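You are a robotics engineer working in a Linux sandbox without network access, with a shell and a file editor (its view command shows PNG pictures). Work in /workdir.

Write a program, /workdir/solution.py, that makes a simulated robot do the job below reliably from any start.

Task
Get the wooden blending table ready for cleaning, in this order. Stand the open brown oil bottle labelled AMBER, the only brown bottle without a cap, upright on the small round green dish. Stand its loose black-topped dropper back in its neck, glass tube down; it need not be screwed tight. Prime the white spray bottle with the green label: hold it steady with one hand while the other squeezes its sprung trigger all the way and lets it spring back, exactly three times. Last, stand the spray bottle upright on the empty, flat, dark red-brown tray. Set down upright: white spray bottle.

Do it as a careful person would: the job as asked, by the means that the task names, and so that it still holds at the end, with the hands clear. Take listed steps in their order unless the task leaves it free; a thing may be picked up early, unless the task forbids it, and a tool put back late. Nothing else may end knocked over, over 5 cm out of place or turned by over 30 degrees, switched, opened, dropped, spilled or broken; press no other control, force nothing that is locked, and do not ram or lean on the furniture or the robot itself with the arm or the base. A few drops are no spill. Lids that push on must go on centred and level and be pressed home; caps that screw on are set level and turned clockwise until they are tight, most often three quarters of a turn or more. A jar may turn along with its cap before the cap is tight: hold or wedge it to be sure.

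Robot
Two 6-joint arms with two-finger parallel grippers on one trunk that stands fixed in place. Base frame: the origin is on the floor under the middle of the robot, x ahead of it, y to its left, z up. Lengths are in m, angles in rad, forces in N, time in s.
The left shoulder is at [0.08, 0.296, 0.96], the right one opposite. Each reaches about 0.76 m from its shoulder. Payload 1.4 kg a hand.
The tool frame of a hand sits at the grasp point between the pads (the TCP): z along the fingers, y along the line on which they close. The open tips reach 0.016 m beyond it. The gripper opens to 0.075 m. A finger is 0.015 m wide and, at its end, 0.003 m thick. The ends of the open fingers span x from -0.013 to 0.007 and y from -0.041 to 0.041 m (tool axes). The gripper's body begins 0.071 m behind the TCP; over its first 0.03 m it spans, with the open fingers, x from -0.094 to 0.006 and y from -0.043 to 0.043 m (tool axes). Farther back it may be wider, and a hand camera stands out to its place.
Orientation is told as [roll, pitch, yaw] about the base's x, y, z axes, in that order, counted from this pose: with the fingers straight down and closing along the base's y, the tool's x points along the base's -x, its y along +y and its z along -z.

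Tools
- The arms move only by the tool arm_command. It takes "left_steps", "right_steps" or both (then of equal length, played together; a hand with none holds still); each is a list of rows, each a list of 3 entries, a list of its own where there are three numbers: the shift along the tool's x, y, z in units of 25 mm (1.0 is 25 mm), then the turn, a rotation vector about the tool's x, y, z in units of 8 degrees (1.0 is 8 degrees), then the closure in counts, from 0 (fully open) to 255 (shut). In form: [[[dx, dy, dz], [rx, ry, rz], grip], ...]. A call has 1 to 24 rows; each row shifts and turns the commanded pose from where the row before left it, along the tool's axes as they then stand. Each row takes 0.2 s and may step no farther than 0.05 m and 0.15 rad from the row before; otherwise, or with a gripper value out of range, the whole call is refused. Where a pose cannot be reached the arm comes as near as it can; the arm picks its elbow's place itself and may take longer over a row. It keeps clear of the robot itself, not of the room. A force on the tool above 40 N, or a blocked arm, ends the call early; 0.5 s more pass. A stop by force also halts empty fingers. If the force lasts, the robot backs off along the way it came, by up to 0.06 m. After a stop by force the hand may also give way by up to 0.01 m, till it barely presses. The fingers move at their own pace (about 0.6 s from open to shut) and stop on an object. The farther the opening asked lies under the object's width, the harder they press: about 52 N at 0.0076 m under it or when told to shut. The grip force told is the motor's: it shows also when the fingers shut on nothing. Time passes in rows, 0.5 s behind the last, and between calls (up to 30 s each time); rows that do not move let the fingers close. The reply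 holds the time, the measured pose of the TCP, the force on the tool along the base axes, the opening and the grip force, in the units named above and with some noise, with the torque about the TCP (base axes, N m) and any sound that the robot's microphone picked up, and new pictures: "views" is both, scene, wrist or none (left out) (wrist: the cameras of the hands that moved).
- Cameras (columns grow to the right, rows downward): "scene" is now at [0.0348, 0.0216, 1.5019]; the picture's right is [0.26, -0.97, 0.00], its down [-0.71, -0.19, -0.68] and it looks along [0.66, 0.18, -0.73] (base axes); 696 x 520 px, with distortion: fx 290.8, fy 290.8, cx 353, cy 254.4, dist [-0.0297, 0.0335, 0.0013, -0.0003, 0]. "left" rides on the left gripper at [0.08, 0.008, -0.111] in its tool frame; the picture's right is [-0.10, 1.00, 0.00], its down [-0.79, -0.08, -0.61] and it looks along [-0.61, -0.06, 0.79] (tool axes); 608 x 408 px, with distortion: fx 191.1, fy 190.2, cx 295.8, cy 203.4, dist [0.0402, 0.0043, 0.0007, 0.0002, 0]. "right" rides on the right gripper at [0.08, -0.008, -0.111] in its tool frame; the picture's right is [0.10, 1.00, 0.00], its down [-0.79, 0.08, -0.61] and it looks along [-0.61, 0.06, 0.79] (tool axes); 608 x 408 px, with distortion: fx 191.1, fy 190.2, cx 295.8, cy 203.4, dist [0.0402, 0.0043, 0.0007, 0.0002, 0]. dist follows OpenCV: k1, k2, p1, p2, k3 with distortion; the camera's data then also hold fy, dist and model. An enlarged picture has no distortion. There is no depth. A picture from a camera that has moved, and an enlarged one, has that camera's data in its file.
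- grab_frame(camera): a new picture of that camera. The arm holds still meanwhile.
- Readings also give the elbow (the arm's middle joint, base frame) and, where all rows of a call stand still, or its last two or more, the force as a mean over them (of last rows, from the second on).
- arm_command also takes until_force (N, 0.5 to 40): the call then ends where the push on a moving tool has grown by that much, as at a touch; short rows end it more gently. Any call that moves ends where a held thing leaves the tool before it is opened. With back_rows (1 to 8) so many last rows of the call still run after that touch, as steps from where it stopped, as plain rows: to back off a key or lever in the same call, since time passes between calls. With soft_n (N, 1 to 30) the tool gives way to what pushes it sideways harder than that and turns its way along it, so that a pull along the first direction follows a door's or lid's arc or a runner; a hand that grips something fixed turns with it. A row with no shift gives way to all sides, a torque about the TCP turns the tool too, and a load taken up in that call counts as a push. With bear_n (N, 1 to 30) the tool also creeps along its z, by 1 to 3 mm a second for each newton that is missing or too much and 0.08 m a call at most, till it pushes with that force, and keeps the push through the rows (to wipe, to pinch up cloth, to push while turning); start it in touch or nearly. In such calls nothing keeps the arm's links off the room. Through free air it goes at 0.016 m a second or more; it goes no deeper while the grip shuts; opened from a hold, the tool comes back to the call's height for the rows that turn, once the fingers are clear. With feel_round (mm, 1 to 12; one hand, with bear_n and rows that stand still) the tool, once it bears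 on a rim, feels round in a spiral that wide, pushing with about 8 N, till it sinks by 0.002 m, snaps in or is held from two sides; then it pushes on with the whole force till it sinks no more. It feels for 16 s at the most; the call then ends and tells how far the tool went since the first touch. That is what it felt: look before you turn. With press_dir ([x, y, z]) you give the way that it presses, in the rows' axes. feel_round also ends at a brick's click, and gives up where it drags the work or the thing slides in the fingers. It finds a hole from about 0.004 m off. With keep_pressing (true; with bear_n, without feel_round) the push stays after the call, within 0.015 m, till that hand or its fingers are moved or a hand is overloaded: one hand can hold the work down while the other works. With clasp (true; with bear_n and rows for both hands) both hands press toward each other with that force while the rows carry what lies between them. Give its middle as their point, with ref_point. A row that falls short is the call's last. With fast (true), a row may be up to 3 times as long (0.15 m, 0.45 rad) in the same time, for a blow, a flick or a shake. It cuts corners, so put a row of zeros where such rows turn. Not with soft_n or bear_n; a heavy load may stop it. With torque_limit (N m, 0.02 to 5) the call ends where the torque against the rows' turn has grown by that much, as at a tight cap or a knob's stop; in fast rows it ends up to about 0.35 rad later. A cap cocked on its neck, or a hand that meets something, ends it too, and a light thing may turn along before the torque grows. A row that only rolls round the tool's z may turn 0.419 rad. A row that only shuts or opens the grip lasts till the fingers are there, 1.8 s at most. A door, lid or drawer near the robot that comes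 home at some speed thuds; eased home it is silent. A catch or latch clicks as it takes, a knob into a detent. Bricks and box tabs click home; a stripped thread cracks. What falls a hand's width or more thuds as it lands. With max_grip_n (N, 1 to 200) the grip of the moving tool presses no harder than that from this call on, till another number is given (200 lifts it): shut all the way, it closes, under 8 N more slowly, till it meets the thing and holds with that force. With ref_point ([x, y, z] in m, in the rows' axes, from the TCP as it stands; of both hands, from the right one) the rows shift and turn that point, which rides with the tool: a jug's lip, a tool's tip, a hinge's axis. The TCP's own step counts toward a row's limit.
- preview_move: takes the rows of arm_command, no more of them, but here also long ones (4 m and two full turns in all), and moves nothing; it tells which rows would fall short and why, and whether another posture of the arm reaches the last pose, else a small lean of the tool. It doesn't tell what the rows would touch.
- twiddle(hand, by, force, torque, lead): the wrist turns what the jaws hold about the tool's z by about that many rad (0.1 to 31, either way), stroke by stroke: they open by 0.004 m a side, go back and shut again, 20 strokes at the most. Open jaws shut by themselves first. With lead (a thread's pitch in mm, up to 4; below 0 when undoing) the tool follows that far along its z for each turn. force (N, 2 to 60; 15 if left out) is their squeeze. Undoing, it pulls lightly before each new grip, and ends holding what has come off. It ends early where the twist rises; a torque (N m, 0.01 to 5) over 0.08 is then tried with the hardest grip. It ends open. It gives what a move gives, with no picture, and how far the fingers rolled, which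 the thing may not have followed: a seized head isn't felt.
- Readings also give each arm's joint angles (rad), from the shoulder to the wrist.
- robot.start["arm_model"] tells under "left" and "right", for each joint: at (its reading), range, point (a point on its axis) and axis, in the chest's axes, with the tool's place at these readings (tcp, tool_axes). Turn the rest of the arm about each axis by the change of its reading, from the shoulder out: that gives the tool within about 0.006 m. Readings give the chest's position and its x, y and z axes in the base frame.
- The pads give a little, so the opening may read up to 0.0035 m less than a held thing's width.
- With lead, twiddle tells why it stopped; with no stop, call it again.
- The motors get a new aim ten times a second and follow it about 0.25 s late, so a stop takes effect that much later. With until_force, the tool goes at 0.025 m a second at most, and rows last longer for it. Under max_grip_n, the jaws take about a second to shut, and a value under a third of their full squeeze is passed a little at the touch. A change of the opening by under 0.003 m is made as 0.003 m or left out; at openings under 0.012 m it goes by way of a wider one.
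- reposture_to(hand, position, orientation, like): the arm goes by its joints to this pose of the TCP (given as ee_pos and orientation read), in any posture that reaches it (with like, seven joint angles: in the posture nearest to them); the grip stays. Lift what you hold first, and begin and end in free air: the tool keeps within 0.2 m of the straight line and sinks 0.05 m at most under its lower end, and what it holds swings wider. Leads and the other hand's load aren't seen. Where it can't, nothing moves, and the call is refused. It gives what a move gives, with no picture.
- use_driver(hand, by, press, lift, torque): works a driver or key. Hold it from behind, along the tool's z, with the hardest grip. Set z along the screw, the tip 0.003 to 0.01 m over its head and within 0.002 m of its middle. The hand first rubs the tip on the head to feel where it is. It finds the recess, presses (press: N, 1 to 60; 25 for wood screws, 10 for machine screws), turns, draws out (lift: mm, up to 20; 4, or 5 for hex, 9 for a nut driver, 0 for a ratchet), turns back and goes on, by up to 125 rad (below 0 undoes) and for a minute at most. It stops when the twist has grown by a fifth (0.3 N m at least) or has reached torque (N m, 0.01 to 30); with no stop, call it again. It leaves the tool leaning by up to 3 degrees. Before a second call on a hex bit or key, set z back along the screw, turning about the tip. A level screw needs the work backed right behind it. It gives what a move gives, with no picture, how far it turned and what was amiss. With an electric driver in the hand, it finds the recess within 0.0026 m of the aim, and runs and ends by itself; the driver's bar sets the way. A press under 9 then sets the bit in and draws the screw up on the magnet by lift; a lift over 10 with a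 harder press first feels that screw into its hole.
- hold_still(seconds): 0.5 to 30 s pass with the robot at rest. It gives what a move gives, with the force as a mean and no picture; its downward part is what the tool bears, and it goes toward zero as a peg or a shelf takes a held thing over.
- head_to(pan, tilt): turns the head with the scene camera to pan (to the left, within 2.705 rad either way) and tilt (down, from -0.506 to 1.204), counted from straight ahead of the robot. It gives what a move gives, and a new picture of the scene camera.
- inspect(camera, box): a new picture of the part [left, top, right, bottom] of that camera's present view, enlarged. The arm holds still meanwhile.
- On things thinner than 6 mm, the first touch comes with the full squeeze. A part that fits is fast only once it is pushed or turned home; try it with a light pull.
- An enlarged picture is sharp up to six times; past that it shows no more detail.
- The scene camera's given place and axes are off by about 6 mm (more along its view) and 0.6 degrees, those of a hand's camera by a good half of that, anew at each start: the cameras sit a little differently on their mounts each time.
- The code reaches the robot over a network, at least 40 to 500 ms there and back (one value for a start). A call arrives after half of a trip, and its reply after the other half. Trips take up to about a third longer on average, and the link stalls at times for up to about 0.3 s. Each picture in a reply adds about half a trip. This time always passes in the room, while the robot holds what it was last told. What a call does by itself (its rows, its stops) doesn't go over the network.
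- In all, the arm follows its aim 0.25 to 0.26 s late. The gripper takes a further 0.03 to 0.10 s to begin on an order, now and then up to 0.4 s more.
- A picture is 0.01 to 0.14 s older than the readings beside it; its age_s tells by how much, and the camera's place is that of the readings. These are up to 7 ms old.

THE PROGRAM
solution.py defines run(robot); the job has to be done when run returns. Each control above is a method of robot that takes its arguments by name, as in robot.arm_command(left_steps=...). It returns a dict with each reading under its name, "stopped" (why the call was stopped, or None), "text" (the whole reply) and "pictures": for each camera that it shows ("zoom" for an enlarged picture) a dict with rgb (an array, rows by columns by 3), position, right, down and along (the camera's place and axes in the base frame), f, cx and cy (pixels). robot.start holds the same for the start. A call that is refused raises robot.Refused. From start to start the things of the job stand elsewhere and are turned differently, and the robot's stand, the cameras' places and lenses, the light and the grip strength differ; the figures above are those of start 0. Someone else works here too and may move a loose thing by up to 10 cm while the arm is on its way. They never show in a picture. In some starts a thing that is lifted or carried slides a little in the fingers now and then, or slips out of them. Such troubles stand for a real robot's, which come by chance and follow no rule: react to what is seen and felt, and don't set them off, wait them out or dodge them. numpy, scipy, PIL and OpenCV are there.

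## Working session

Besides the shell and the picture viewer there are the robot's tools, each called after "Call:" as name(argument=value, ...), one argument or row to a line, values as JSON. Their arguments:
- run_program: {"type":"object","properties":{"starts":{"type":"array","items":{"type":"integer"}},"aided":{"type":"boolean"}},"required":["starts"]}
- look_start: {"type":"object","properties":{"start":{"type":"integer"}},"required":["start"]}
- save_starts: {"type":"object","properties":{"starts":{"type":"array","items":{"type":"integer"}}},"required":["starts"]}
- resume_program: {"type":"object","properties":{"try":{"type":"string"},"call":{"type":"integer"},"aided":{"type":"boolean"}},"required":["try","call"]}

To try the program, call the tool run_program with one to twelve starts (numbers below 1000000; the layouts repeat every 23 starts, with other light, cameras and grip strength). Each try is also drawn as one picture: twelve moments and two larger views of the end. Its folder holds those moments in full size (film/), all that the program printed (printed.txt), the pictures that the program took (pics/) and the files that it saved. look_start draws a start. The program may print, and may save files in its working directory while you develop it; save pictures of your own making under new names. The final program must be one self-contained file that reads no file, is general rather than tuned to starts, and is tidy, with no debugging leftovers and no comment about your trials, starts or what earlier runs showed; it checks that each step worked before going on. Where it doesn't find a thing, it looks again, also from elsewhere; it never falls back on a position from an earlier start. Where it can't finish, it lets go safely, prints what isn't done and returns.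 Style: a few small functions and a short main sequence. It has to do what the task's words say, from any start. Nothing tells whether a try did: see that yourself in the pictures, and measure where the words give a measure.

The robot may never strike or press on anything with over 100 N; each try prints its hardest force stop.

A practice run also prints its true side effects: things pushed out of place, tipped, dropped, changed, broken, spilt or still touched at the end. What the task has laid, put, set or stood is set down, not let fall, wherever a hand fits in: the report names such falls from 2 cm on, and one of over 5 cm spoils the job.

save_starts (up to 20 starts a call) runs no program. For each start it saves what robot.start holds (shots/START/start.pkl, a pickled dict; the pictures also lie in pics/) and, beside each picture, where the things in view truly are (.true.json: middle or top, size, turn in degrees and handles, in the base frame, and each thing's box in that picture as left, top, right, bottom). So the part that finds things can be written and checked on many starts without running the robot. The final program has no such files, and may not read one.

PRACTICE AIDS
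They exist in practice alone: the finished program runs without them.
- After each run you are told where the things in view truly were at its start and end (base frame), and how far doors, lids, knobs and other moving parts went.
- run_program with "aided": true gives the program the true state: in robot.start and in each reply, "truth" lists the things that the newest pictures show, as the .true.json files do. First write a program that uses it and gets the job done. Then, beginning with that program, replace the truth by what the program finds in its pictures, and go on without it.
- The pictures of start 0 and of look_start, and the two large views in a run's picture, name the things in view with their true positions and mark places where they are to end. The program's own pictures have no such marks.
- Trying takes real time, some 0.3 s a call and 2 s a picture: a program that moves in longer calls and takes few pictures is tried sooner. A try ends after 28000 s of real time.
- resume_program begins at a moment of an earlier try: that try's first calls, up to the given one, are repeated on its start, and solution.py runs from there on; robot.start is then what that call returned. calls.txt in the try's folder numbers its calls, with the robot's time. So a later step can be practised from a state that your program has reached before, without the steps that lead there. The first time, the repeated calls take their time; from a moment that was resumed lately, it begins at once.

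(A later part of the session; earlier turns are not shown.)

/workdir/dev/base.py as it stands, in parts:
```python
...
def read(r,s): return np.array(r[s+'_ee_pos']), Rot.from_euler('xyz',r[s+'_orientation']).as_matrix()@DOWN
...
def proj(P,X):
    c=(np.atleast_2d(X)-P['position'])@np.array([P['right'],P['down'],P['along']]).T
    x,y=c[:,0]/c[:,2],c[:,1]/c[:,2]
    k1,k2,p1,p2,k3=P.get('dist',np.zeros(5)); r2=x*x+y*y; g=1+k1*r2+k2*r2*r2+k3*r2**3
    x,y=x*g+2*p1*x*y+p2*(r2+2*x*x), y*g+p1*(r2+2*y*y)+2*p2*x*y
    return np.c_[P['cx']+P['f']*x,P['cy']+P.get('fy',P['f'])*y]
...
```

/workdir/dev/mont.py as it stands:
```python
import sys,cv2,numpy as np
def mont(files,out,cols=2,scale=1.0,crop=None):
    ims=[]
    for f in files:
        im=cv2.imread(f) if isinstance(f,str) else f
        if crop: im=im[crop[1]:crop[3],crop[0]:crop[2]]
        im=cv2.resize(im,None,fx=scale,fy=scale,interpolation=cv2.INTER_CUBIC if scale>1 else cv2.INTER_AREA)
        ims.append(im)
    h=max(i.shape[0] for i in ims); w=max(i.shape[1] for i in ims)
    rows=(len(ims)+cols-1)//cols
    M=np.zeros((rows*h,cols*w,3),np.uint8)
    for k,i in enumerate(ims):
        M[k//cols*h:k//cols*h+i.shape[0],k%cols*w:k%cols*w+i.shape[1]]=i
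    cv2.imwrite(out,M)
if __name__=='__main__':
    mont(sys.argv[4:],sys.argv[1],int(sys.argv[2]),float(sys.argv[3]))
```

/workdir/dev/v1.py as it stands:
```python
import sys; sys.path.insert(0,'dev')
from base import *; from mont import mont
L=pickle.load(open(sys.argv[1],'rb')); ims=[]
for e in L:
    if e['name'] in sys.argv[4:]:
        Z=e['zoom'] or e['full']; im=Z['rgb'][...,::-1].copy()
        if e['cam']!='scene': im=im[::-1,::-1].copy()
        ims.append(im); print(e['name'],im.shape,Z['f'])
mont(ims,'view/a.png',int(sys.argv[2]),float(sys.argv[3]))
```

View /workdir/view/a.png

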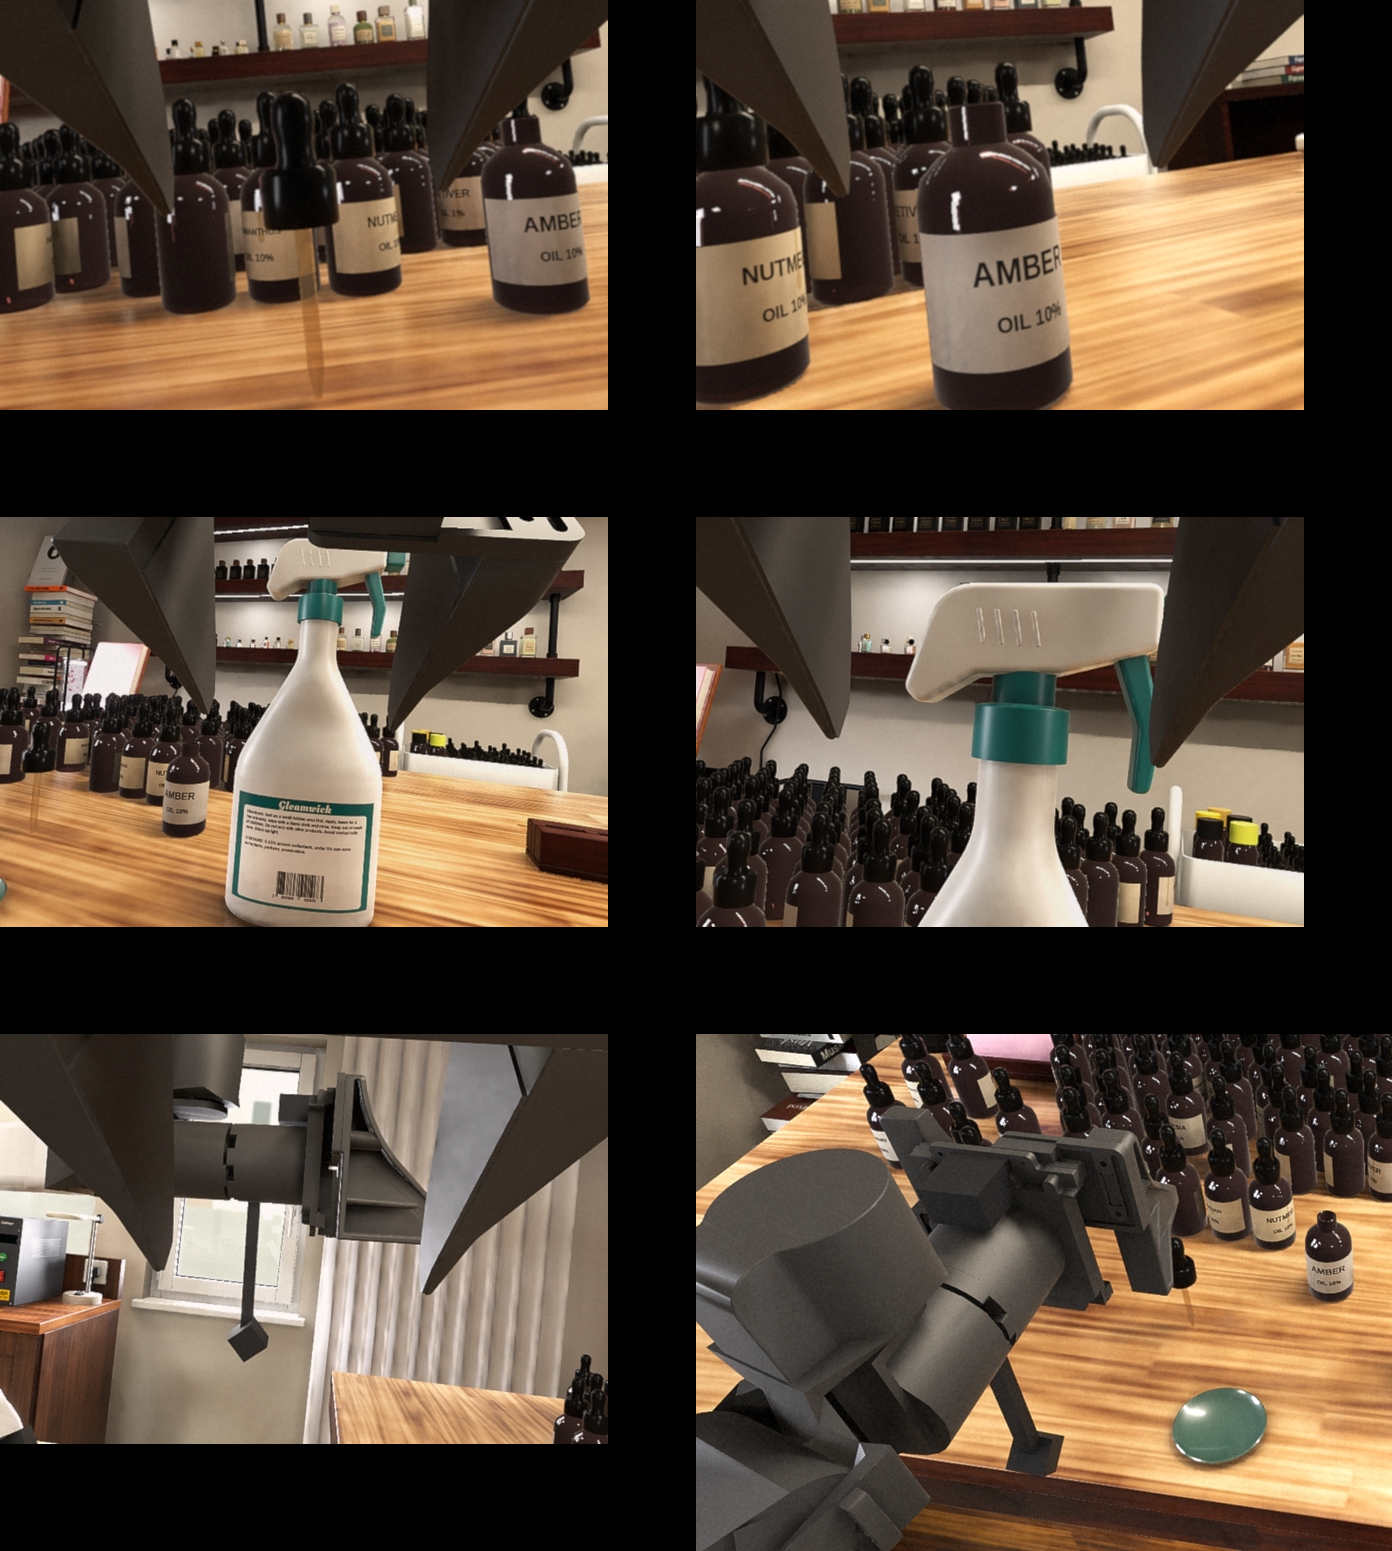

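```bash
cd /workdir; cat > dev/rect.py <<'E'
import sys; sys.path.insert(0,'dev')
from base import *; from mont import mont
def rect(P,o,ex,ez,xr,zr,s=5,step=10):
    xs=np.arange(xr[0],xr[1],1/s); zs=np.arange(zr[1],zr[0],-1/s)
    X,Z=np.meshgrid(xs,zs)
    uv=proj(P,o+X.reshape(-1,1)*ex/1000+Z.reshape(-1,1)*ez/1000).reshape(*X.shape,2).astype(np.float32)
    im=cv2.remap(P['rgb'][...,::-1].copy(),uv[...,0],uv[...,1],cv2.INTER_CUBIC)
    im=(255*(im/255.)**.7).astype(np.uint8); ov=im.copy()
    for x in range(int(np.ceil(xr[0]/step))*step,xr[1],step):
        u=int((x-xr[0])*s); cv2.line(ov,(u,0),(u,im.shape[0]),(255,0,255) if x else (0,0,255),1)
    for z in range(int(np.ceil(zr[0]/step))*step,zr[1],step):
        v=int((zr[1]-z)*s); cv2.line(ov,(0,v),(im.shape[1],v),(255,0,255),1)
    im=cv2.addWeighted(im,.6,ov,.4,0)
    for x in range(int(np.ceil(xr[0]/step))*step,xr[1],2*step): cv2.putText(im,str(x),(int((x-xr[0])*s)+1,12),0,.4,(0,255,255),1)
    for z in range(int(np.ceil(zr[0]/step))*step,zr[1],step): cv2.putText(im,str(z),(0,int((zr[1]-z)*s)-2),0,.4,(0,255,255),1)
    return im
def turned(P,w,t=(0,0,0)):
    R=Rot.from_rotvec(np.radians(w)).as_matrix(); Q=dict(P)
    for k in ('right','down','along'): Q[k]=R@P[k]
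    Q['position']=P['position']+t
    return Q
if __name__=='__main__':
    L={e['name']:e for e in pickle.load(open('runs/006_start11/log.pkl','rb'))}
    a=np.radians(103+180); ex=np.array([np.cos(a),np.sin(a),0]); ez=np.array([0,0,1.]); o=np.array([.562,.023,.93])
    A=rect(L['head']['zoom'],o,ex,ez,(-70,80),(160,290),5)
    B=rect(L['spray']['zoom'],o,ex,ez,(-80,80),(-20,290),2.4)
    cv2.imwrite('view/a.png',np.hstack([np.pad(A,((0,B.shape[0]-A.shape[0]),(0,0),(0,0))),B]))
E
python3 dev/rect.py
```

```text
(no output)
```

View /workdir/view/a.png

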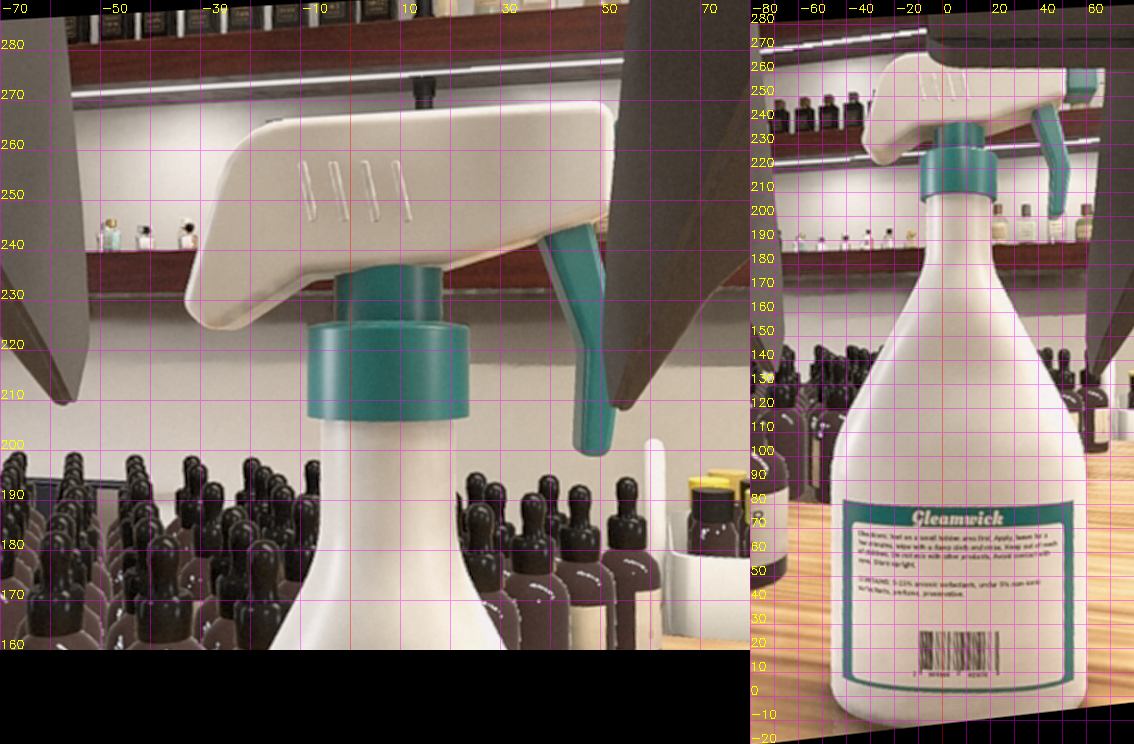

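```bash
cd /workdir
cat > dev/v2.py <<'E'
import sys; sys.path.insert(0,'dev')
from rect import *
import json
L={e['name']:e for e in pickle.load(open('runs/006_start11/log.pkl','rb'))}
ez=np.array([0,0,1.])
def side(P,o):
    d=o-P['position']; d[2]=0; d/=np.linalg.norm(d); return np.cross(d,ez)
o=np.array([.644,.179,.93]); P=L['amber']['zoom']; A=rect(P,o,side(P,o),ez,(-40,35),(-15,115),6,5)
o=np.array([.57,.3,.93]); P=L['drop']['zoom']; B=rect(P,o,side(P,o),ez,(-25,25),(-10,120),6,5)
P=L['hand']['zoom']; C=rect(P,np.array([.42,.21,1.2]),np.array([1.,0,0]),ez,(-170,30),(-110,120),780/230,10)
cv2.imwrite('view/a.png',np.hstack([A,B,C[:780]]))
E
python3 dev/v2.py
```

```text
(no output)
```

View /workdir/view/a.png

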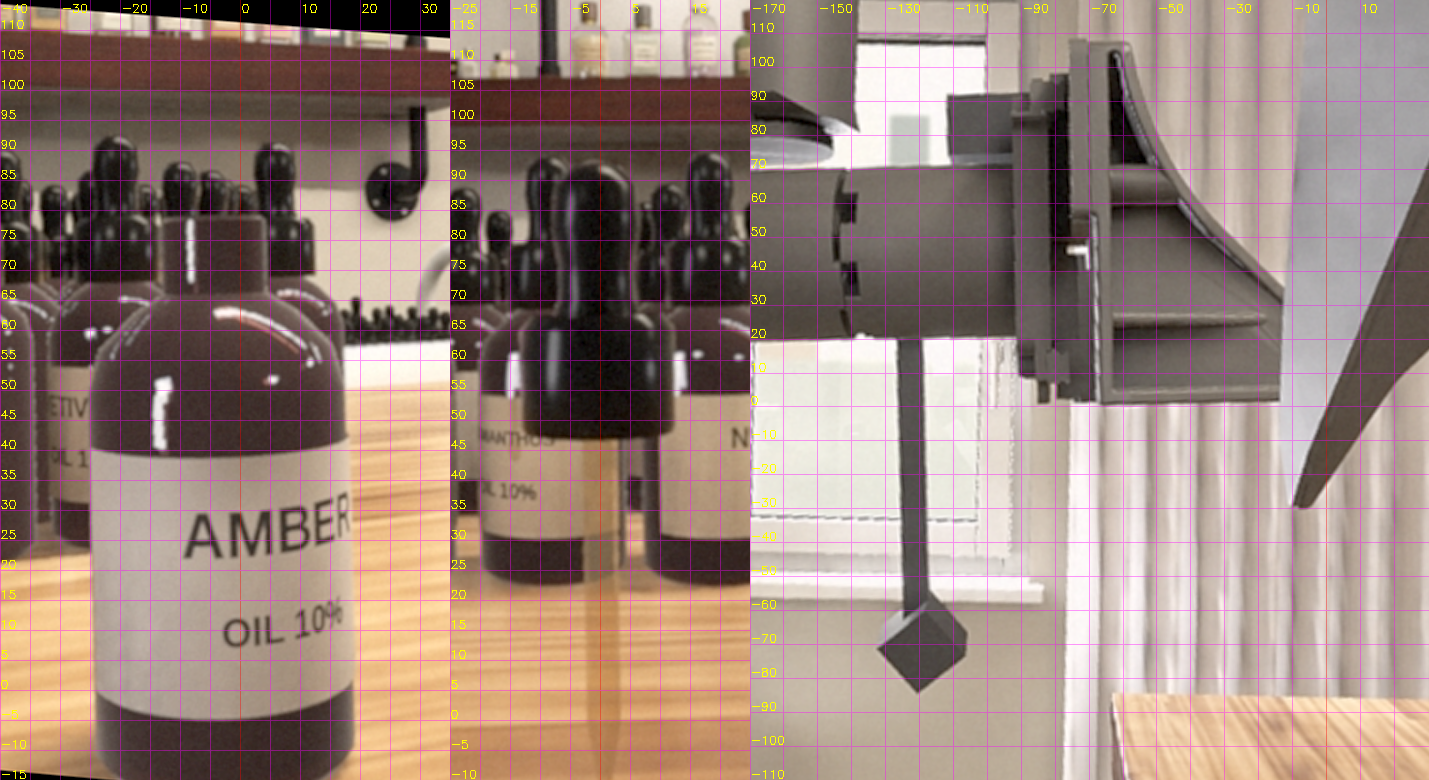

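```bash
cd /workdir
cat > dev/manh.py <<'E'
import sys; sys.path.insert(0,'dev')
from rect import *
from scipy.optimize import least_squares
def rays(P,uv):
    K=np.array([[P['f'],0,P['cx']],[0,P.get('fy',P['f']),P['cy']],[0,0,1.]])
    xy=cv2.undistortPoints(np.asarray(uv,float).reshape(-1,1,2),K,np.asarray(P.get('dist',np.zeros(5)),float)).reshape(-1,2)
    d=np.c_[xy,np.ones(len(xy))]@np.array([P['right'],P['down'],P['along']])
    return d/np.linalg.norm(d,axis=1,keepdims=True)
def manh(P,show=False):
    g=cv2.cvtColor(P['rgb'],cv2.COLOR_RGB2GRAY); g=(255*(g/255.)**.7).astype(np.uint8)
    s=cv2.createLineSegmentDetector(cv2.LSD_REFINE_STD).detect(g)[0].reshape(-1,2,2)
    ln=np.linalg.norm(s[:,0]-s[:,1],axis=1); s=s[ln>12]; ln=ln[ln>12]
    a,b=rays(P,s[:,0]),rays(P,s[:,1]); m=a+b; m/=np.linalg.norm(m,axis=1,keepdims=True)
    n=np.cross(a,b); n/=np.linalg.norm(n,axis=1,keepdims=True)
    w=np.sqrt(np.minimum(ln,80)/20)
    def ang(x):
        R=Rot.from_rotvec(x).as_matrix()
        return (n@R.T)/np.sqrt(np.maximum(1-(m@R.T)**2,.05))
    x=np.zeros(3)
    for sig in (5,3,2,1.3,1,.7):
        A=ang(x); k=np.abs(A).argmin(1); i=np.arange(len(k)); e=np.degrees(A[i,k])
        wt=w/(1+(e/sig)**2)
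        r=least_squares(lambda x:np.r_[wt*np.degrees(ang(x)[i,k]),np.degrees(x)/4],x); x=r.x
    C=np.linalg.inv(r.jac.T@r.jac)
    if show:
        im=P['rgb'][...,::-1].copy()
        for q,kk,ee in zip(s,k,e): cv2.line(im,tuple(q[0].astype(int)),tuple(q[1].astype(int)),[(0,0,255),(0,255,0),(255,0,0)][kk] if abs(ee)<1.5 else (255,255,255),1)
        return im
    return np.degrees(x),np.degrees(np.sqrt(np.diag(C))),(abs(e)<1.5).sum()
if __name__=='__main__':
    L=pickle.load(open('runs/006_start11/log.pkl','rb'))
    for e in L: print(e['name'],e['cam'],*[np.round(v,2) for v in manh(e['full'])])
    for s in range(0,23,2):
        d=pickle.load(open(f'shots/{s}/start.pkl','rb'))
        print(s,*[np.round(manh(d['pictures'][c])[0],2) for c in ('scene','left','right')])
    mont([manh(e['full'],True) for e in L if e['name'] in('drop','head','hand','spray')],'view/a.png',2)
E
python3 dev/manh.py
```

```text
spray_s scene [0.12 0.3  0.17] [0.1  0.12 0.12] 310
drop left [ 0.78 -2.14 -1.1 ] [0.07 0.18 0.14] 196
drop_s scene [0.17 0.21 0.22] [0.1  0.12 0.12] 311
amber left [ 0.59 -2.56 -1.12] [0.08 0.18 0.12] 178
amber_s scene [0.2  0.21 0.32] [0.1  0.12 0.11] 299
spray right [ 0.28 -0.08  0.87] [0.09 0.16 0.16] 221
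head right [ 0.09 -0.3   0.57] [0.1  0.14 0.15] 197
hand right [ 0.76 -0.65  0.59] [0.12 0.1  0.11] 211
hand_s scene [0.08 0.32 0.17] [0.11 0.12 0.12] 261
0 [-0.06  0.5  -0.08] [-0.37 -0.31  0.25] [-1.24  0.43  0.11]
2 [-0.32 -0.03 -0.68] [-0.32 -1.85  1.84] [ 1.75  0.87 -0.44]
4 [ 0.27 -0.44 -0.68] [0.25 1.87 1.65] [0.52 0.45 0.24]
6 [-0.01 -0.08 -0.68] [-1.39  0.57  0.8 ] [ 1.85 -0.02 -0.75]
8 [-0.19 -0.05  0.73] [ 1.5  -0.59  2.68] [-0.29 -1.    1.5 ]
10 [-0.09  0.09 -0.37] [ 3.12  0.97 -0.84] [-1.05 -0.    0.23]
12 [-0.31  0.03  0.29] [-0.2   1.03 -0.78] [-3.21  3.35 -2.04]
14 [-0.03 -0.11  0.01] [-0.74 -0.66  0.52] [-0.28  0.67  1.05]
16 [ 0.4   0.21 -0.04] [ 2.45 -0.15 -2.97] [ 0.54 -0.   -1.27]
18 [ 0.16 -0.21  0.19] [-1.5   2.09 -1.91] [-1.26 -1.73 -0.64]
20 [-0.49  0.42 -0.53] [-0.44  0.35  0.56] [-0.06 -0.6   0.08]
22 [-0.35  0.47 -0.67] [0.44 0.41 0.09] [-0.06  0.25 -0.86]
```

View /workdir/view/a.png

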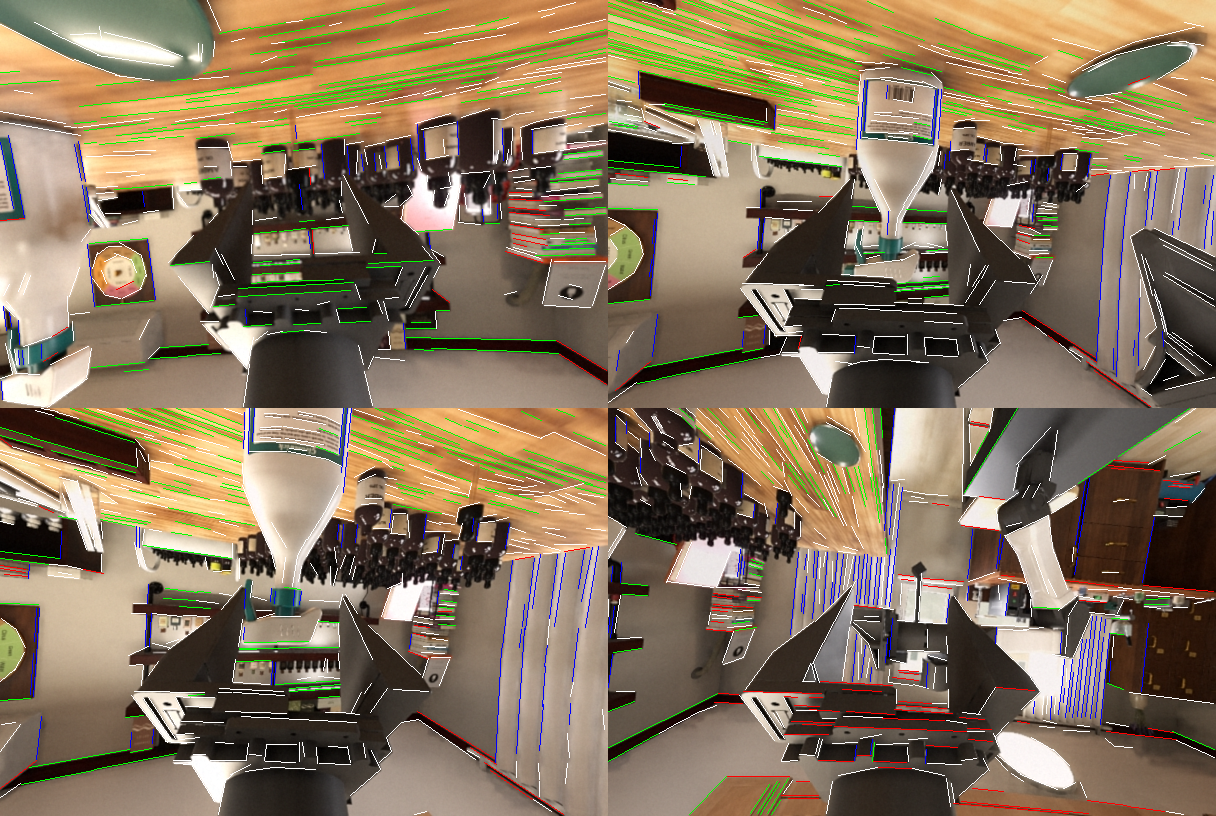

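```bash
cd /workdir
mkdir -p src; cat > src/10_head.py <<'E'
"""Oil bottle onto the dish, dropper into its neck, spray bottle primed and stood on the tray."""
from collections import namedtuple
from dataclasses import dataclass, replace

import cv2
import numpy as np
from scipy.optimize import least_squares
from scipy.spatial.transform import Rotation

TABLE = 0.93
UP = np.array([0.0, 0.0, 1.0])
DEG = np.pi / 180


class Setback(Exception):
    """A step did not go as planned."""


# ---------------------------------------------------------------- poses

Pose = namedtuple("Pose", "p R")
FINGERS_DOWN = np.diag([-1.0, 1.0, -1.0])
FINGERS_AHEAD = np.array([[0.0, 0.0, 1.0], [0.0, 1.0, 0.0], [-1.0, 0.0, 0.0]])


def rot(vector):
    return Rotation.from_rotvec(vector).as_matrix()


def rotvec(matrix):
    return Rotation.from_matrix(matrix).as_rotvec()


def unit(v):
    return v / np.linalg.norm(v, axis=-1, keepdims=True)


def level(heading):
    return np.array([np.cos(heading), np.sin(heading), 0.0])


def bearing(v):
    return np.arctan2(v[1], v[0])


def aim(heading, pitch):
    """Tool axes with the fingers pointing along heading, pitch below the horizontal."""
    return rot(UP * heading) @ rot([0, pitch, 0]) @ FINGERS_AHEAD


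def shifted(pose, by):
    return Pose(pose.p + by, pose.R)


def between(a, b, step, ease=False):
    """Evenly spaced (or gently starting and ending) poses after a, up to b."""
    turn = rotvec(b.R @ a.R.T)
    length = max(np.linalg.norm(b.p - a.p), 0.3 * np.linalg.norm(turn))
    count = max(1, int(np.ceil(length / step * (1.5 if ease else 1))))
    t = np.arange(1, count + 1)[:, None] / count
    if ease:
        t = t * t * (3 - 2 * t)
    return Pose(a.p + t * (b.p - a.p), rot(t * turn) @ a.R)
E
cat > dev/arm0.py <<'E'
class Arm:
    def __init__(self, robot, side):
        self.robot, self.side, self.sign = robot, side, 1 if side == "left" else -1
        self.base = np.array([0.06, 0.3 * self.sign, 0.96])
        self.reply = robot.start
        self.axes = self.pose.R
        self.grip = 0
        out = 30 * DEG * self.sign
        self.home = Pose(self.base + 0.2 * level(out) + 0.19 * UP, aim(out, 40 * DEG))
    @property
    def pose(self):
        turn = Rotation.from_euler("xyz", self.reply[self.side + "_orientation"]).as_matrix()
        return Pose(np.array(self.reply[self.side + "_ee_pos"]), turn @ FINGERS_DOWN)
    def move(self, *goals, step=0.035, **options):
        rows, last = [], self.pose
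        for goal in goals:
            for p, R in zip(*between(last, goal, step, ease=True)):
                turn = R @ last.R.T
                rows.append([list(self.axes.T @ (p - last.p) / 0.025), list(self.axes.T @ rotvec(turn) / (8 * DEG)), self.grip])
                self.axes, last = turn @ self.axes, Pose(p, R)
        for i in range(0, len(rows), 24):
            self.reply = self.robot.arm_command(**{self.side + "_steps": rows[i:i + 24]}, **options)
        print(self.side,((self.pose.p-last.p)*1000).round(1),(rotvec(self.pose.R@last.R.T)/DEG).round(1),self.reply['stopped'])
E
cat > dev/e3.py <<'E'
import pickle
def proj(P,X):
    c=(np.atleast_2d(X)-P['position'])@np.array([P['right'],P['down'],P['along']]).T
    return np.c_[P['cx']+P['f']*c[:,0]/c[:,2],P['cy']+P['f']*c[:,1]/c[:,2]]
def run(robot):
    log={}
    arms=[Arm(robot,s) for s in ('left','right')]
    for a in arms:
        a.move(Pose(np.array([.22,a.pose.p[1],1.12]),aim(0,50*DEG)),a.home)
    r=robot.head_to(pan=0.05,tilt=0.8); P=log['scene']=r['pictures']['scene']; log['truth']=r['truth']
    seen=set()
    for t in r['truth']:
        if t['name'] in seen or 'size' not in t or 'blotter' in t['name']: continue
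        seen.add(t['name']); X=np.array(t['centre'])
        u,v=proj(P,X)[0]; h=max(43,.17*P['f']/np.linalg.norm(X-P['position'])*('trigger' in t['name'] or 0.6*('tray' in t['name'])))
        log[t['name']]=robot.inspect(camera='scene',box=[int(u-h*1.34),int(v-h),int(u+h*1.34),int(v+h)])['pictures']['zoom']
    for a in arms:
        a.move(Pose(a.home.p+[0,0,.03],aim(-35*DEG*a.sign,50*DEG)),views='wrist')
        log[a.side]=a.reply['pictures'][a.side]
    pickle.dump(log,open('log.pkl','wb'))
E
cat src/10_head.py dev/arm0.py dev/e3.py > solution.py
```

```text
(no output)
```

Call:
run_program(
  starts=[0,13,17],
  aided=true,
)

```text
start 0: the program ran to its end; ended at 20 s after 10 calls; force stops 0; side effects: none; picture: runs/007_start0/film.png
truly, at the start (base frame, m): dropper bottle middle [0.741, 0.193, 0.977], turned -72.0 degrees; card dish middle [0.442, 0.272, 0.935], turned -78.0 degrees; dropper cap middle [0.57, 0.4, 0.985], turned -90.0 degrees; trigger bottle of glass cleaner middle [0.501, 0.116, 1.065], turned -165.0 degrees; card tray middle [0.483, -0.057, 0.936], turned 99.0 degrees; dropper bottle middle [0.712, 0.357, 0.977], turned -43.0 degrees
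truly, at the end (base frame, m): dropper bottle middle [0.741, 0.193, 0.977], turned -72.0 degrees; card dish middle [0.442, 0.272, 0.935], turned -78.0 degrees; dropper cap middle [0.57, 0.4, 0.985], turned -90.0 degrees; trigger bottle of glass cleaner middle [0.501, 0.116, 1.065], turned -165.0 degrees; spray bottle trigger middle [0.537, 0.125, 1.155], turned to -0.0 degrees (shut 0.0, open 20.0); card tray middle [0.483, -0.057, 0.936], turned 99.0 degrees
truly, parts that move: spray bottle trigger turns from 0 (shut) to 20 (open) degrees: -0 at the start, -0 to -0 on the way, -0 at the end
left [-1.8 -1.8 -3.9] [-0.4  0.9  0.2] None
right [-3.2  1.  -2.9] [ 0.3  0.7 -0.1] None
left [  1.5   0.8 -15.2] [-0.5 -5.6 32.1] None
right [  3.5  -0.8 -15.2] [  0.4  -5.6 -31.3] None

start 13: the program ran to its end; ended at 15 s after 10 calls; force stops 0; side effects: none; picture: runs/007_start13/film.png
truly, at the start (base frame, m): dropper bottle middle [0.641, 0.285, 0.977], turned -26.0 degrees; card dish middle [0.481, 0.383, 0.935], turned -32.0 degrees; trigger bottle of glass cleaner middle [0.33, 0.244, 1.065], turned 44.0 degrees; spray bottle trigger middle [0.304, 0.219, 1.155], turned to -0.0 degrees (shut 0.0, open 20.0); card tray middle [0.505, 0.034, 0.936], turned 112.0 degrees; dropper cap middle [0.612, 0.457, 1.004], turned -43.0 degrees; dropper bottle middle [0.612, 0.457, 0.977], turned -43.0 degrees; dropper cap middle [0.618, 0.506, 1.004], turned -133.0 degrees; dropper bottle middle [0.618, 0.506, 0.977], turned -133.0 degrees; dropper cap middle [0.618, 0.559, 1.004], turned 72.0 degrees; dropper bottle middle [0.618, 0.559, 0.977], turned 72.0 degrees; dropper bottle middle [0.716, 0.4, 0.994], turned 146.0 degrees; dropper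 bottle middle [0.716, 0.349, 0.994], turned -145.0 degrees; dropper cap middle [0.577, 0.701, 1.004], turned -126.0 degrees; dropper bottle middle [0.713, 0.457, 0.994], turned 170.0 degrees; dropper bottle middle [0.577, 0.701, 0.977], turned -126.0 degrees
truly, at the end (base frame, m): dropper bottle middle [0.641, 0.285, 0.977], turned -26.0 degrees; card dish middle [0.481, 0.383, 0.935], turned -32.0 degrees; dropper cap middle [0.47, 0.5, 0.985], turned -90.0 degrees; trigger bottle of glass cleaner middle [0.33, 0.244, 1.065], turned 44.0 degrees; spray bottle trigger middle [0.304, 0.219, 1.155], turned to -0.0 degrees (shut 0.0, open 20.0); card tray middle [0.505, 0.034, 0.936], turned 112.0 degrees; dropper cap middle [0.612, 0.457, 1.004], turned -43.0 degrees; dropper cap middle [0.618, 0.506, 1.004], turned -133.0 degrees; dropper bottle middle [0.612, 0.457, 0.977], turned -43.0 degrees; dropper cap middle [0.618, 0.559, 1.004], turned 72.0 degrees; dropper bottle middle [0.618, 0.506, 0.977], turned -133.0 degrees
truly, parts that move: spray bottle trigger turns from 0 (shut) to 20 (open) degrees: -0 at the start, -0 to -0 on the way, -0 at the end
left [-1.2 -2.1  0.4] [-0.1  0.3 -0.4] None
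right [-1.1 -0.7 -1.1] [0.2 0.5 0.3] None
left [  2.5   1.4 -17.8] [ 0.1 -5.2 30.9] None
right [ -0.1  -0.  -15.8] [  0.1  -5.4 -32.5] None

start 17: the program ran to its end; ended at 16 s after 10 calls; force stops 0; side effects: none; picture: runs/007_start17/film.png
truly, at the start (base frame, m): dropper bottle middle [0.651, -0.124, 0.977], turned -169.0 degrees; card dish middle [0.434, -0.123, 0.935], turned -30.0 degrees; dropper cap middle [0.57, 0.1, 0.985], turned -90.0 degrees; trigger bottle of glass cleaner middle [0.559, -0.191, 1.065], turned 77.0 degrees; spray bottle trigger middle [0.551, -0.227, 1.155], turned to -0.0 degrees (shut 0.0, open 20.0); card tray middle [0.542, -0.374, 0.936], turned 129.0 degrees; dropper bottle middle [0.677, 0.301, 0.977], turned -126.0 degrees; dropper bottle middle [0.681, 0.355, 0.977], turned 167.0 degrees; dropper cap middle [0.677, 0.301, 1.004], turned -126.0 degrees; dropper cap middle [0.681, 0.355, 1.004], turned 167.0 degrees; dropper bottle middle [0.725, 0.395, 0.977], turned -73.0 degrees; dropper bottle middle [0.718, 0.159, 0.977], turned 72.0 degrees; dropper cap middle [0.725, 0.395, 1.004], turned -73.0 degrees
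truly, at the end (base frame, m): dropper bottle middle [0.651, -0.124, 0.977], turned -169.0 degrees; card dish middle [0.434, -0.123, 0.935], turned -30.0 degrees; dropper cap middle [0.57, 0.1, 0.985], turned -90.0 degrees; trigger bottle of glass cleaner middle [0.559, -0.191, 1.065], turned 77.0 degrees; spray bottle trigger middle [0.551, -0.227, 1.155], turned to -0.0 degrees (shut 0.0, open 20.0); card tray middle [0.542, -0.374, 0.936], turned 129.0 degrees
truly, parts that move: spray bottle trigger turns from 0 (shut) to 20 (open) degrees: -0 at the start, -0 to -0 on the way, -0 at the end
left [-1.7 -1.6 -3.9] [-0.3  0.9 -0.5] None
right [-2.5  0.4 -3. ] [ 0.2  0.7 -0.5] None
left [  2.1   0.9 -15.3] [-0.2 -5.5 31.8] None
right [  3.7  -0.3 -15. ] [  0.1  -5.6 -31. ] None
```

```bash
cd /workdir
cat > src/20_view.py <<'E'


# ---------------------------------------------------------------- pictures

class View:
    """A picture with its camera; turn and shift correct the camera's told pose."""

    def __init__(self, picture, turn=np.eye(3), shift=np.zeros(3)):
        self.rgb = picture["rgb"]
        self.size = np.array(self.rgb.shape[1::-1])
        self.position = picture["position"] + shift
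        self.axes = np.array([picture[k] for k in ("right", "down", "along")]) @ turn.T
        self.focal = np.array([picture["f"], picture.get("fy", picture["f"])])
        self.centre = np.array([picture["cx"], picture["cy"]])
        self.dist = np.array(picture.get("dist", np.zeros(5)), float)

    def pixels(self, points):
        local = (points - self.position) @ self.axes.T
        xy = local[..., :2] / np.maximum(local[..., 2:], 1e-3)
        r2 = np.minimum((xy * xy).sum(-1, keepdims=True), 5)
        k1, k2, p1, p2, _ = self.dist
        swirl = np.array([p2, p1])
        xy = xy * (1 + k1 * r2 + k2 * r2 * r2 + 2 * (xy @ swirl)[..., None]) + swirl * r2
        return self.centre + self.focal * xy

    def rays(self, pixels):
        xy = (np.reshape(pixels, (-1, 1, 2)) - self.centre) / self.focal
        xy = cv2.undistortPoints(xy, np.eye(3), self.dist).reshape(-1, 2)
        return unit(np.c_[xy, np.ones(len(xy))] @ self.axes)

    def shows(self, pixels):
        return ((pixels >= 0) & (pixels <= self.size - 1)).all(-1)


def sample(image, pixels):
    """The image's values at pixels (any shape by 2), interpolated."""
    flat = pixels.reshape(-1, 2).astype(np.float32)
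    padded = np.resize(flat, (-(-len(flat) // 1024), 1024, 2))
    values = cv2.remap(image, padded, None, cv2.INTER_LINEAR, borderMode=cv2.BORDER_REPLICATE)
    return values.reshape(-1, *image.shape[2:])[:len(flat)].reshape(pixels.shape[:-1] + image.shape[2:])
E
cat > dev/data.py <<'E'
import pickle,json,sys,glob,numpy as np
sys.path.insert(0,'/workdir/dev')
np.set_printoptions(precision=3,suppress=True,linewidth=170)
from mont import mont
def lib():
    src=''.join(open(f).read() for f in sorted(glob.glob('/workdir/src/*.py')))
    open('/workdir/dev/_lib.py','w').write(src)
lib()
from _lib import *
DROP={3:(.52,.45),9:(.52,.4),13:(.47,.5)}
KEY={'dropper bottle':'amber','card dish':'dish','dropper cap':'dropper','trigger bottle of glass cleaner':'spray','card tray':'tray'}
def truth(things,s=None):
    T={}
    for t in things:
        k=KEY.get(t['name'])
        if k and k not in T and not (k=='dropper' and t['centre'][2]>1.0): T[k]=(np.array([*t['centre'][:2],TABLE]),(t['yaw']+180)*DEG)
    if 'dropper' not in T and s is not None: T['dropper']=(np.array([*DROP[s%23],TABLE]),0)
    return T
def shot(s):
    d=pickle.load(open(f'/workdir/shots/{s}/start.pkl','rb'))
    return d,truth(json.load(open(f'/workdir/shots/{s}/pics/000_scene.true.json'))['things'],s)
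E
cat > dev/col.py <<'E'
from data import *
for s in range(23):
    d,T=shot(s); v=View(d['pictures']['scene']); im=v.rgb.astype(np.float32)
    g=np.stack(np.meshgrid(np.arange(.42,.68,.01),np.arange(-.3,.2,.01),[TABLE]),-1).reshape(-1,3)
    w=np.median(sample(im,v.pixels(g)),0)
    def c(k,z,r):
        o=np.random.default_rng(0).uniform(-r,r,(40,3))*[1,1,.5]
        return np.median(sample(im,v.pixels(T[k][0]+z*UP+o)),0).astype(int)
    print(s,'wood',w.astype(int),'amb',c('amber',.08,.006),'cap',c('dropper',.075,.005),'dish',c('dish',.005,.02),'white',c('spray',.14,.01),'tray',c('tray',.005,.035))
E
cd dev; python3 col.py
```

```text
0 wood [188 140  86] amb [46 34 30] cap [18 16 14] dish [55 57 50] white [232 237 224] tray [70 40 33]
1 wood [160 108  64] amb [36 22 18] cap [11  3  1] dish [58 70 57] white [223 204 175] tray [57 28 21]
2 wood [152 107  69] amb [57 48 44] cap [66 43 24] dish [63 77 67] white [196 188 172] tray [58 30 25]
3 wood [177 131  86] amb [37 29 27] cap [45 43 40] dish [45 44 44] white [193 188 180] tray [64 33 28]
4 wood [223 164 109] amb [46 32 28] cap [20 11  6] dish [ 90 111 100] white [254 253 251] tray [93 55 51]
5 wood [220 172 122] amb [241 246 248] cap [15 12 11] dish [82 85 85] white [239 243 243] tray [92 51 46]
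6 wood [196 140  86] amb [101  87  73] cap [59 37 16] dish [ 82 102  83] white [242 229 210] tray [93 50 40]
7 wood [177 125  81] amb [241 230 220] cap [15 12  8] dish [77 96 85] white [240 225 213] tray [68 38 33]
8 wood [199 138  85] amb [162 114  79] cap [133  92  53] dish [ 97 113 100] white [249 231 207] tray [66 58 50]
9 wood [204 149  98] amb [193 178 160] cap [69 62 56] dish [56 54 49] white [225 212 197] tray [80 41 34]
10 wood [207 161 107] amb [70 60 46] cap [30 23 19] dish [ 86 115 101] white [235 238 228] tray [90 50 42]
11 wood [224 165 103] amb [50 32 27] cap [19 13 10] dish [ 92 115  97] white [228 217 202] tray [111  66  56]
12 wood [166 117  72] amb [37 23 19] cap [12  7  5] dish [67 81 68] white [212 196 171] tray [64 41 36]
13 wood [199 136  85] amb [43 29 28] cap [70 64 59] dish [70 89 78] white [218 202 187] tray [70 33 27]
14 wood [190 140  94] amb [33 22 20] cap [11  8  6] dish [75 99 89] white [207 205 196] tray [87 60 56]
15 wood [205 128  73] amb [63 35 27] cap [95 58 35] dish [82 84 67] white [231 187 156] tray [99 48 35]
16 wood [174 125  76] amb [50 34 28] cap [16 12  5] dish [75 94 78] white [251 242 216] tray [77 48 40]
17 wood [148 103  67] amb [30 19 17] cap [11  8  2] dish [72 87 74] white [188 173 157] tray [74 66 63]
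18 wood [202 140  85] amb [31 18 14] cap [12  5  1] dish [72 83 70] white [215 192 170] tray [85 48 39]
19 wood [172 114  69] amb [38 25 19] cap [98 65 35] dish [71 86 72] white [246 227 199] tray [65 31 22]
20 wood [160 117  74] amb [49 39 37] cap [16 11  8] dish [56 71 62] white [170 163 150] tray [68 44 40]
21 wood [203 139  86] amb [40 26 21] cap [14 10  7] dish [ 83 102  85] white [250 231 208] tray [87 47 38]
22 wood [154 101  64] amb [51 41 37] cap [13  8  4] dish [63 74 64] white [216 197 178] tray [53 44 37]
```

```bash
cd /workdir
cat >> src/20_view.py <<'E'


def ramp(values, zero, one):
    return np.clip((values - zero) / (one - zero), 0, 1)


def table_grid(step):
    x, y = np.meshgrid(np.arange(0.28, 0.86, step), np.arange(-0.56, 0.66, step), indexing="ij")
    return np.stack([x, y, np.full_like(x, TABLE)], -1)


def wood_colour(view):
    """The table top's colour in this view: the reference for brightness and colour cast."""
    pixels = view.pixels(table_grid(0.01))
    seen = sample(view.rgb, pixels[view.shows(pixels)]).astype(float).reshape(-1, 3)
    wood = seen[(seen[:, 2] < 0.7 * seen[:, 0]) & (seen[:, 1] > 0.55 * seen[:, 0]) & (seen[:, 0] > 90)]
    return np.median(wood, 0) if len(wood) > 30 else np.array([190.0, 135.0, 86.0])


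def colour_maps(view, wood):
    """For each colour class, how well each pixel belongs to it (0 to 1)."""
    rgb = (cv2.GaussianBlur(view.rgb.astype(np.float32), (0, 0), 0.7) / wood * [1, 0.71, 0.45]).astype(np.float32)
    r, g, b = cv2.split(rgb + 0.02)
    green = ramp(g / r, 1.0, 1.12) * ramp(g, 0.12, 0.2) * ramp(b / g, 1.25, 1.1)
    maps = {
        "rgb": rgb,
        "dark": ramp(r, 0.55, 0.35) * (1 - green),
        "black": ramp(r, 0.3, 0.17) * (1 - green),
        "green": green,
        "teal": ramp(g / r, 1.2, 1.6) * green,
        "pale": ramp(b / r, 0.62, 0.76) * ramp(r, 0.4, 0.55) * (1 - green),
        "dim": ramp(g, 0.47, 0.35) * ramp(r, 0.12, 0.2) * ramp(g / r, 1.02, 0.92),
        "wood": ramp(b / r, 0.72, 0.6) * ramp(r, 0.4, 0.6),
    }
    maps["oil"] = np.maximum(maps["dark"], maps["pale"])
    return maps
E
cat > dev/cm.py <<'E'
from data import *
ims=[]
for s in (0,13,17):
    L=pickle.load(open(glob.glob(f'/workdir/runs/007_start{s}/log.pkl')[0],'rb'))
    v=View(L['scene']); w=wood_colour(v); m=colour_maps(v,w); print(w)
    c=np.dstack([m['pale'],m['green'],m['dim']*.6+.4*m['dark']])+m['black'][...,None]*[.5,0,0]
    z=View(L['trigger bottle of glass cleaner'])
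    ims+= [v.rgb[100:420,:,::-1],(255*np.clip(c,0,1)).astype(np.uint8)[100:420],cv2.resize(z.rgb[:,170:520,::-1],(216,320))]
cv2.imwrite('/workdir/view/a.png',np.vstack([np.hstack(ims[i:i+3]) for i in (0,3,6)]))
E
cd dev; python3 cm.py
```

```text
[202. 153.  94.]
[212. 150.  99.]
[160. 110.  69.]
```

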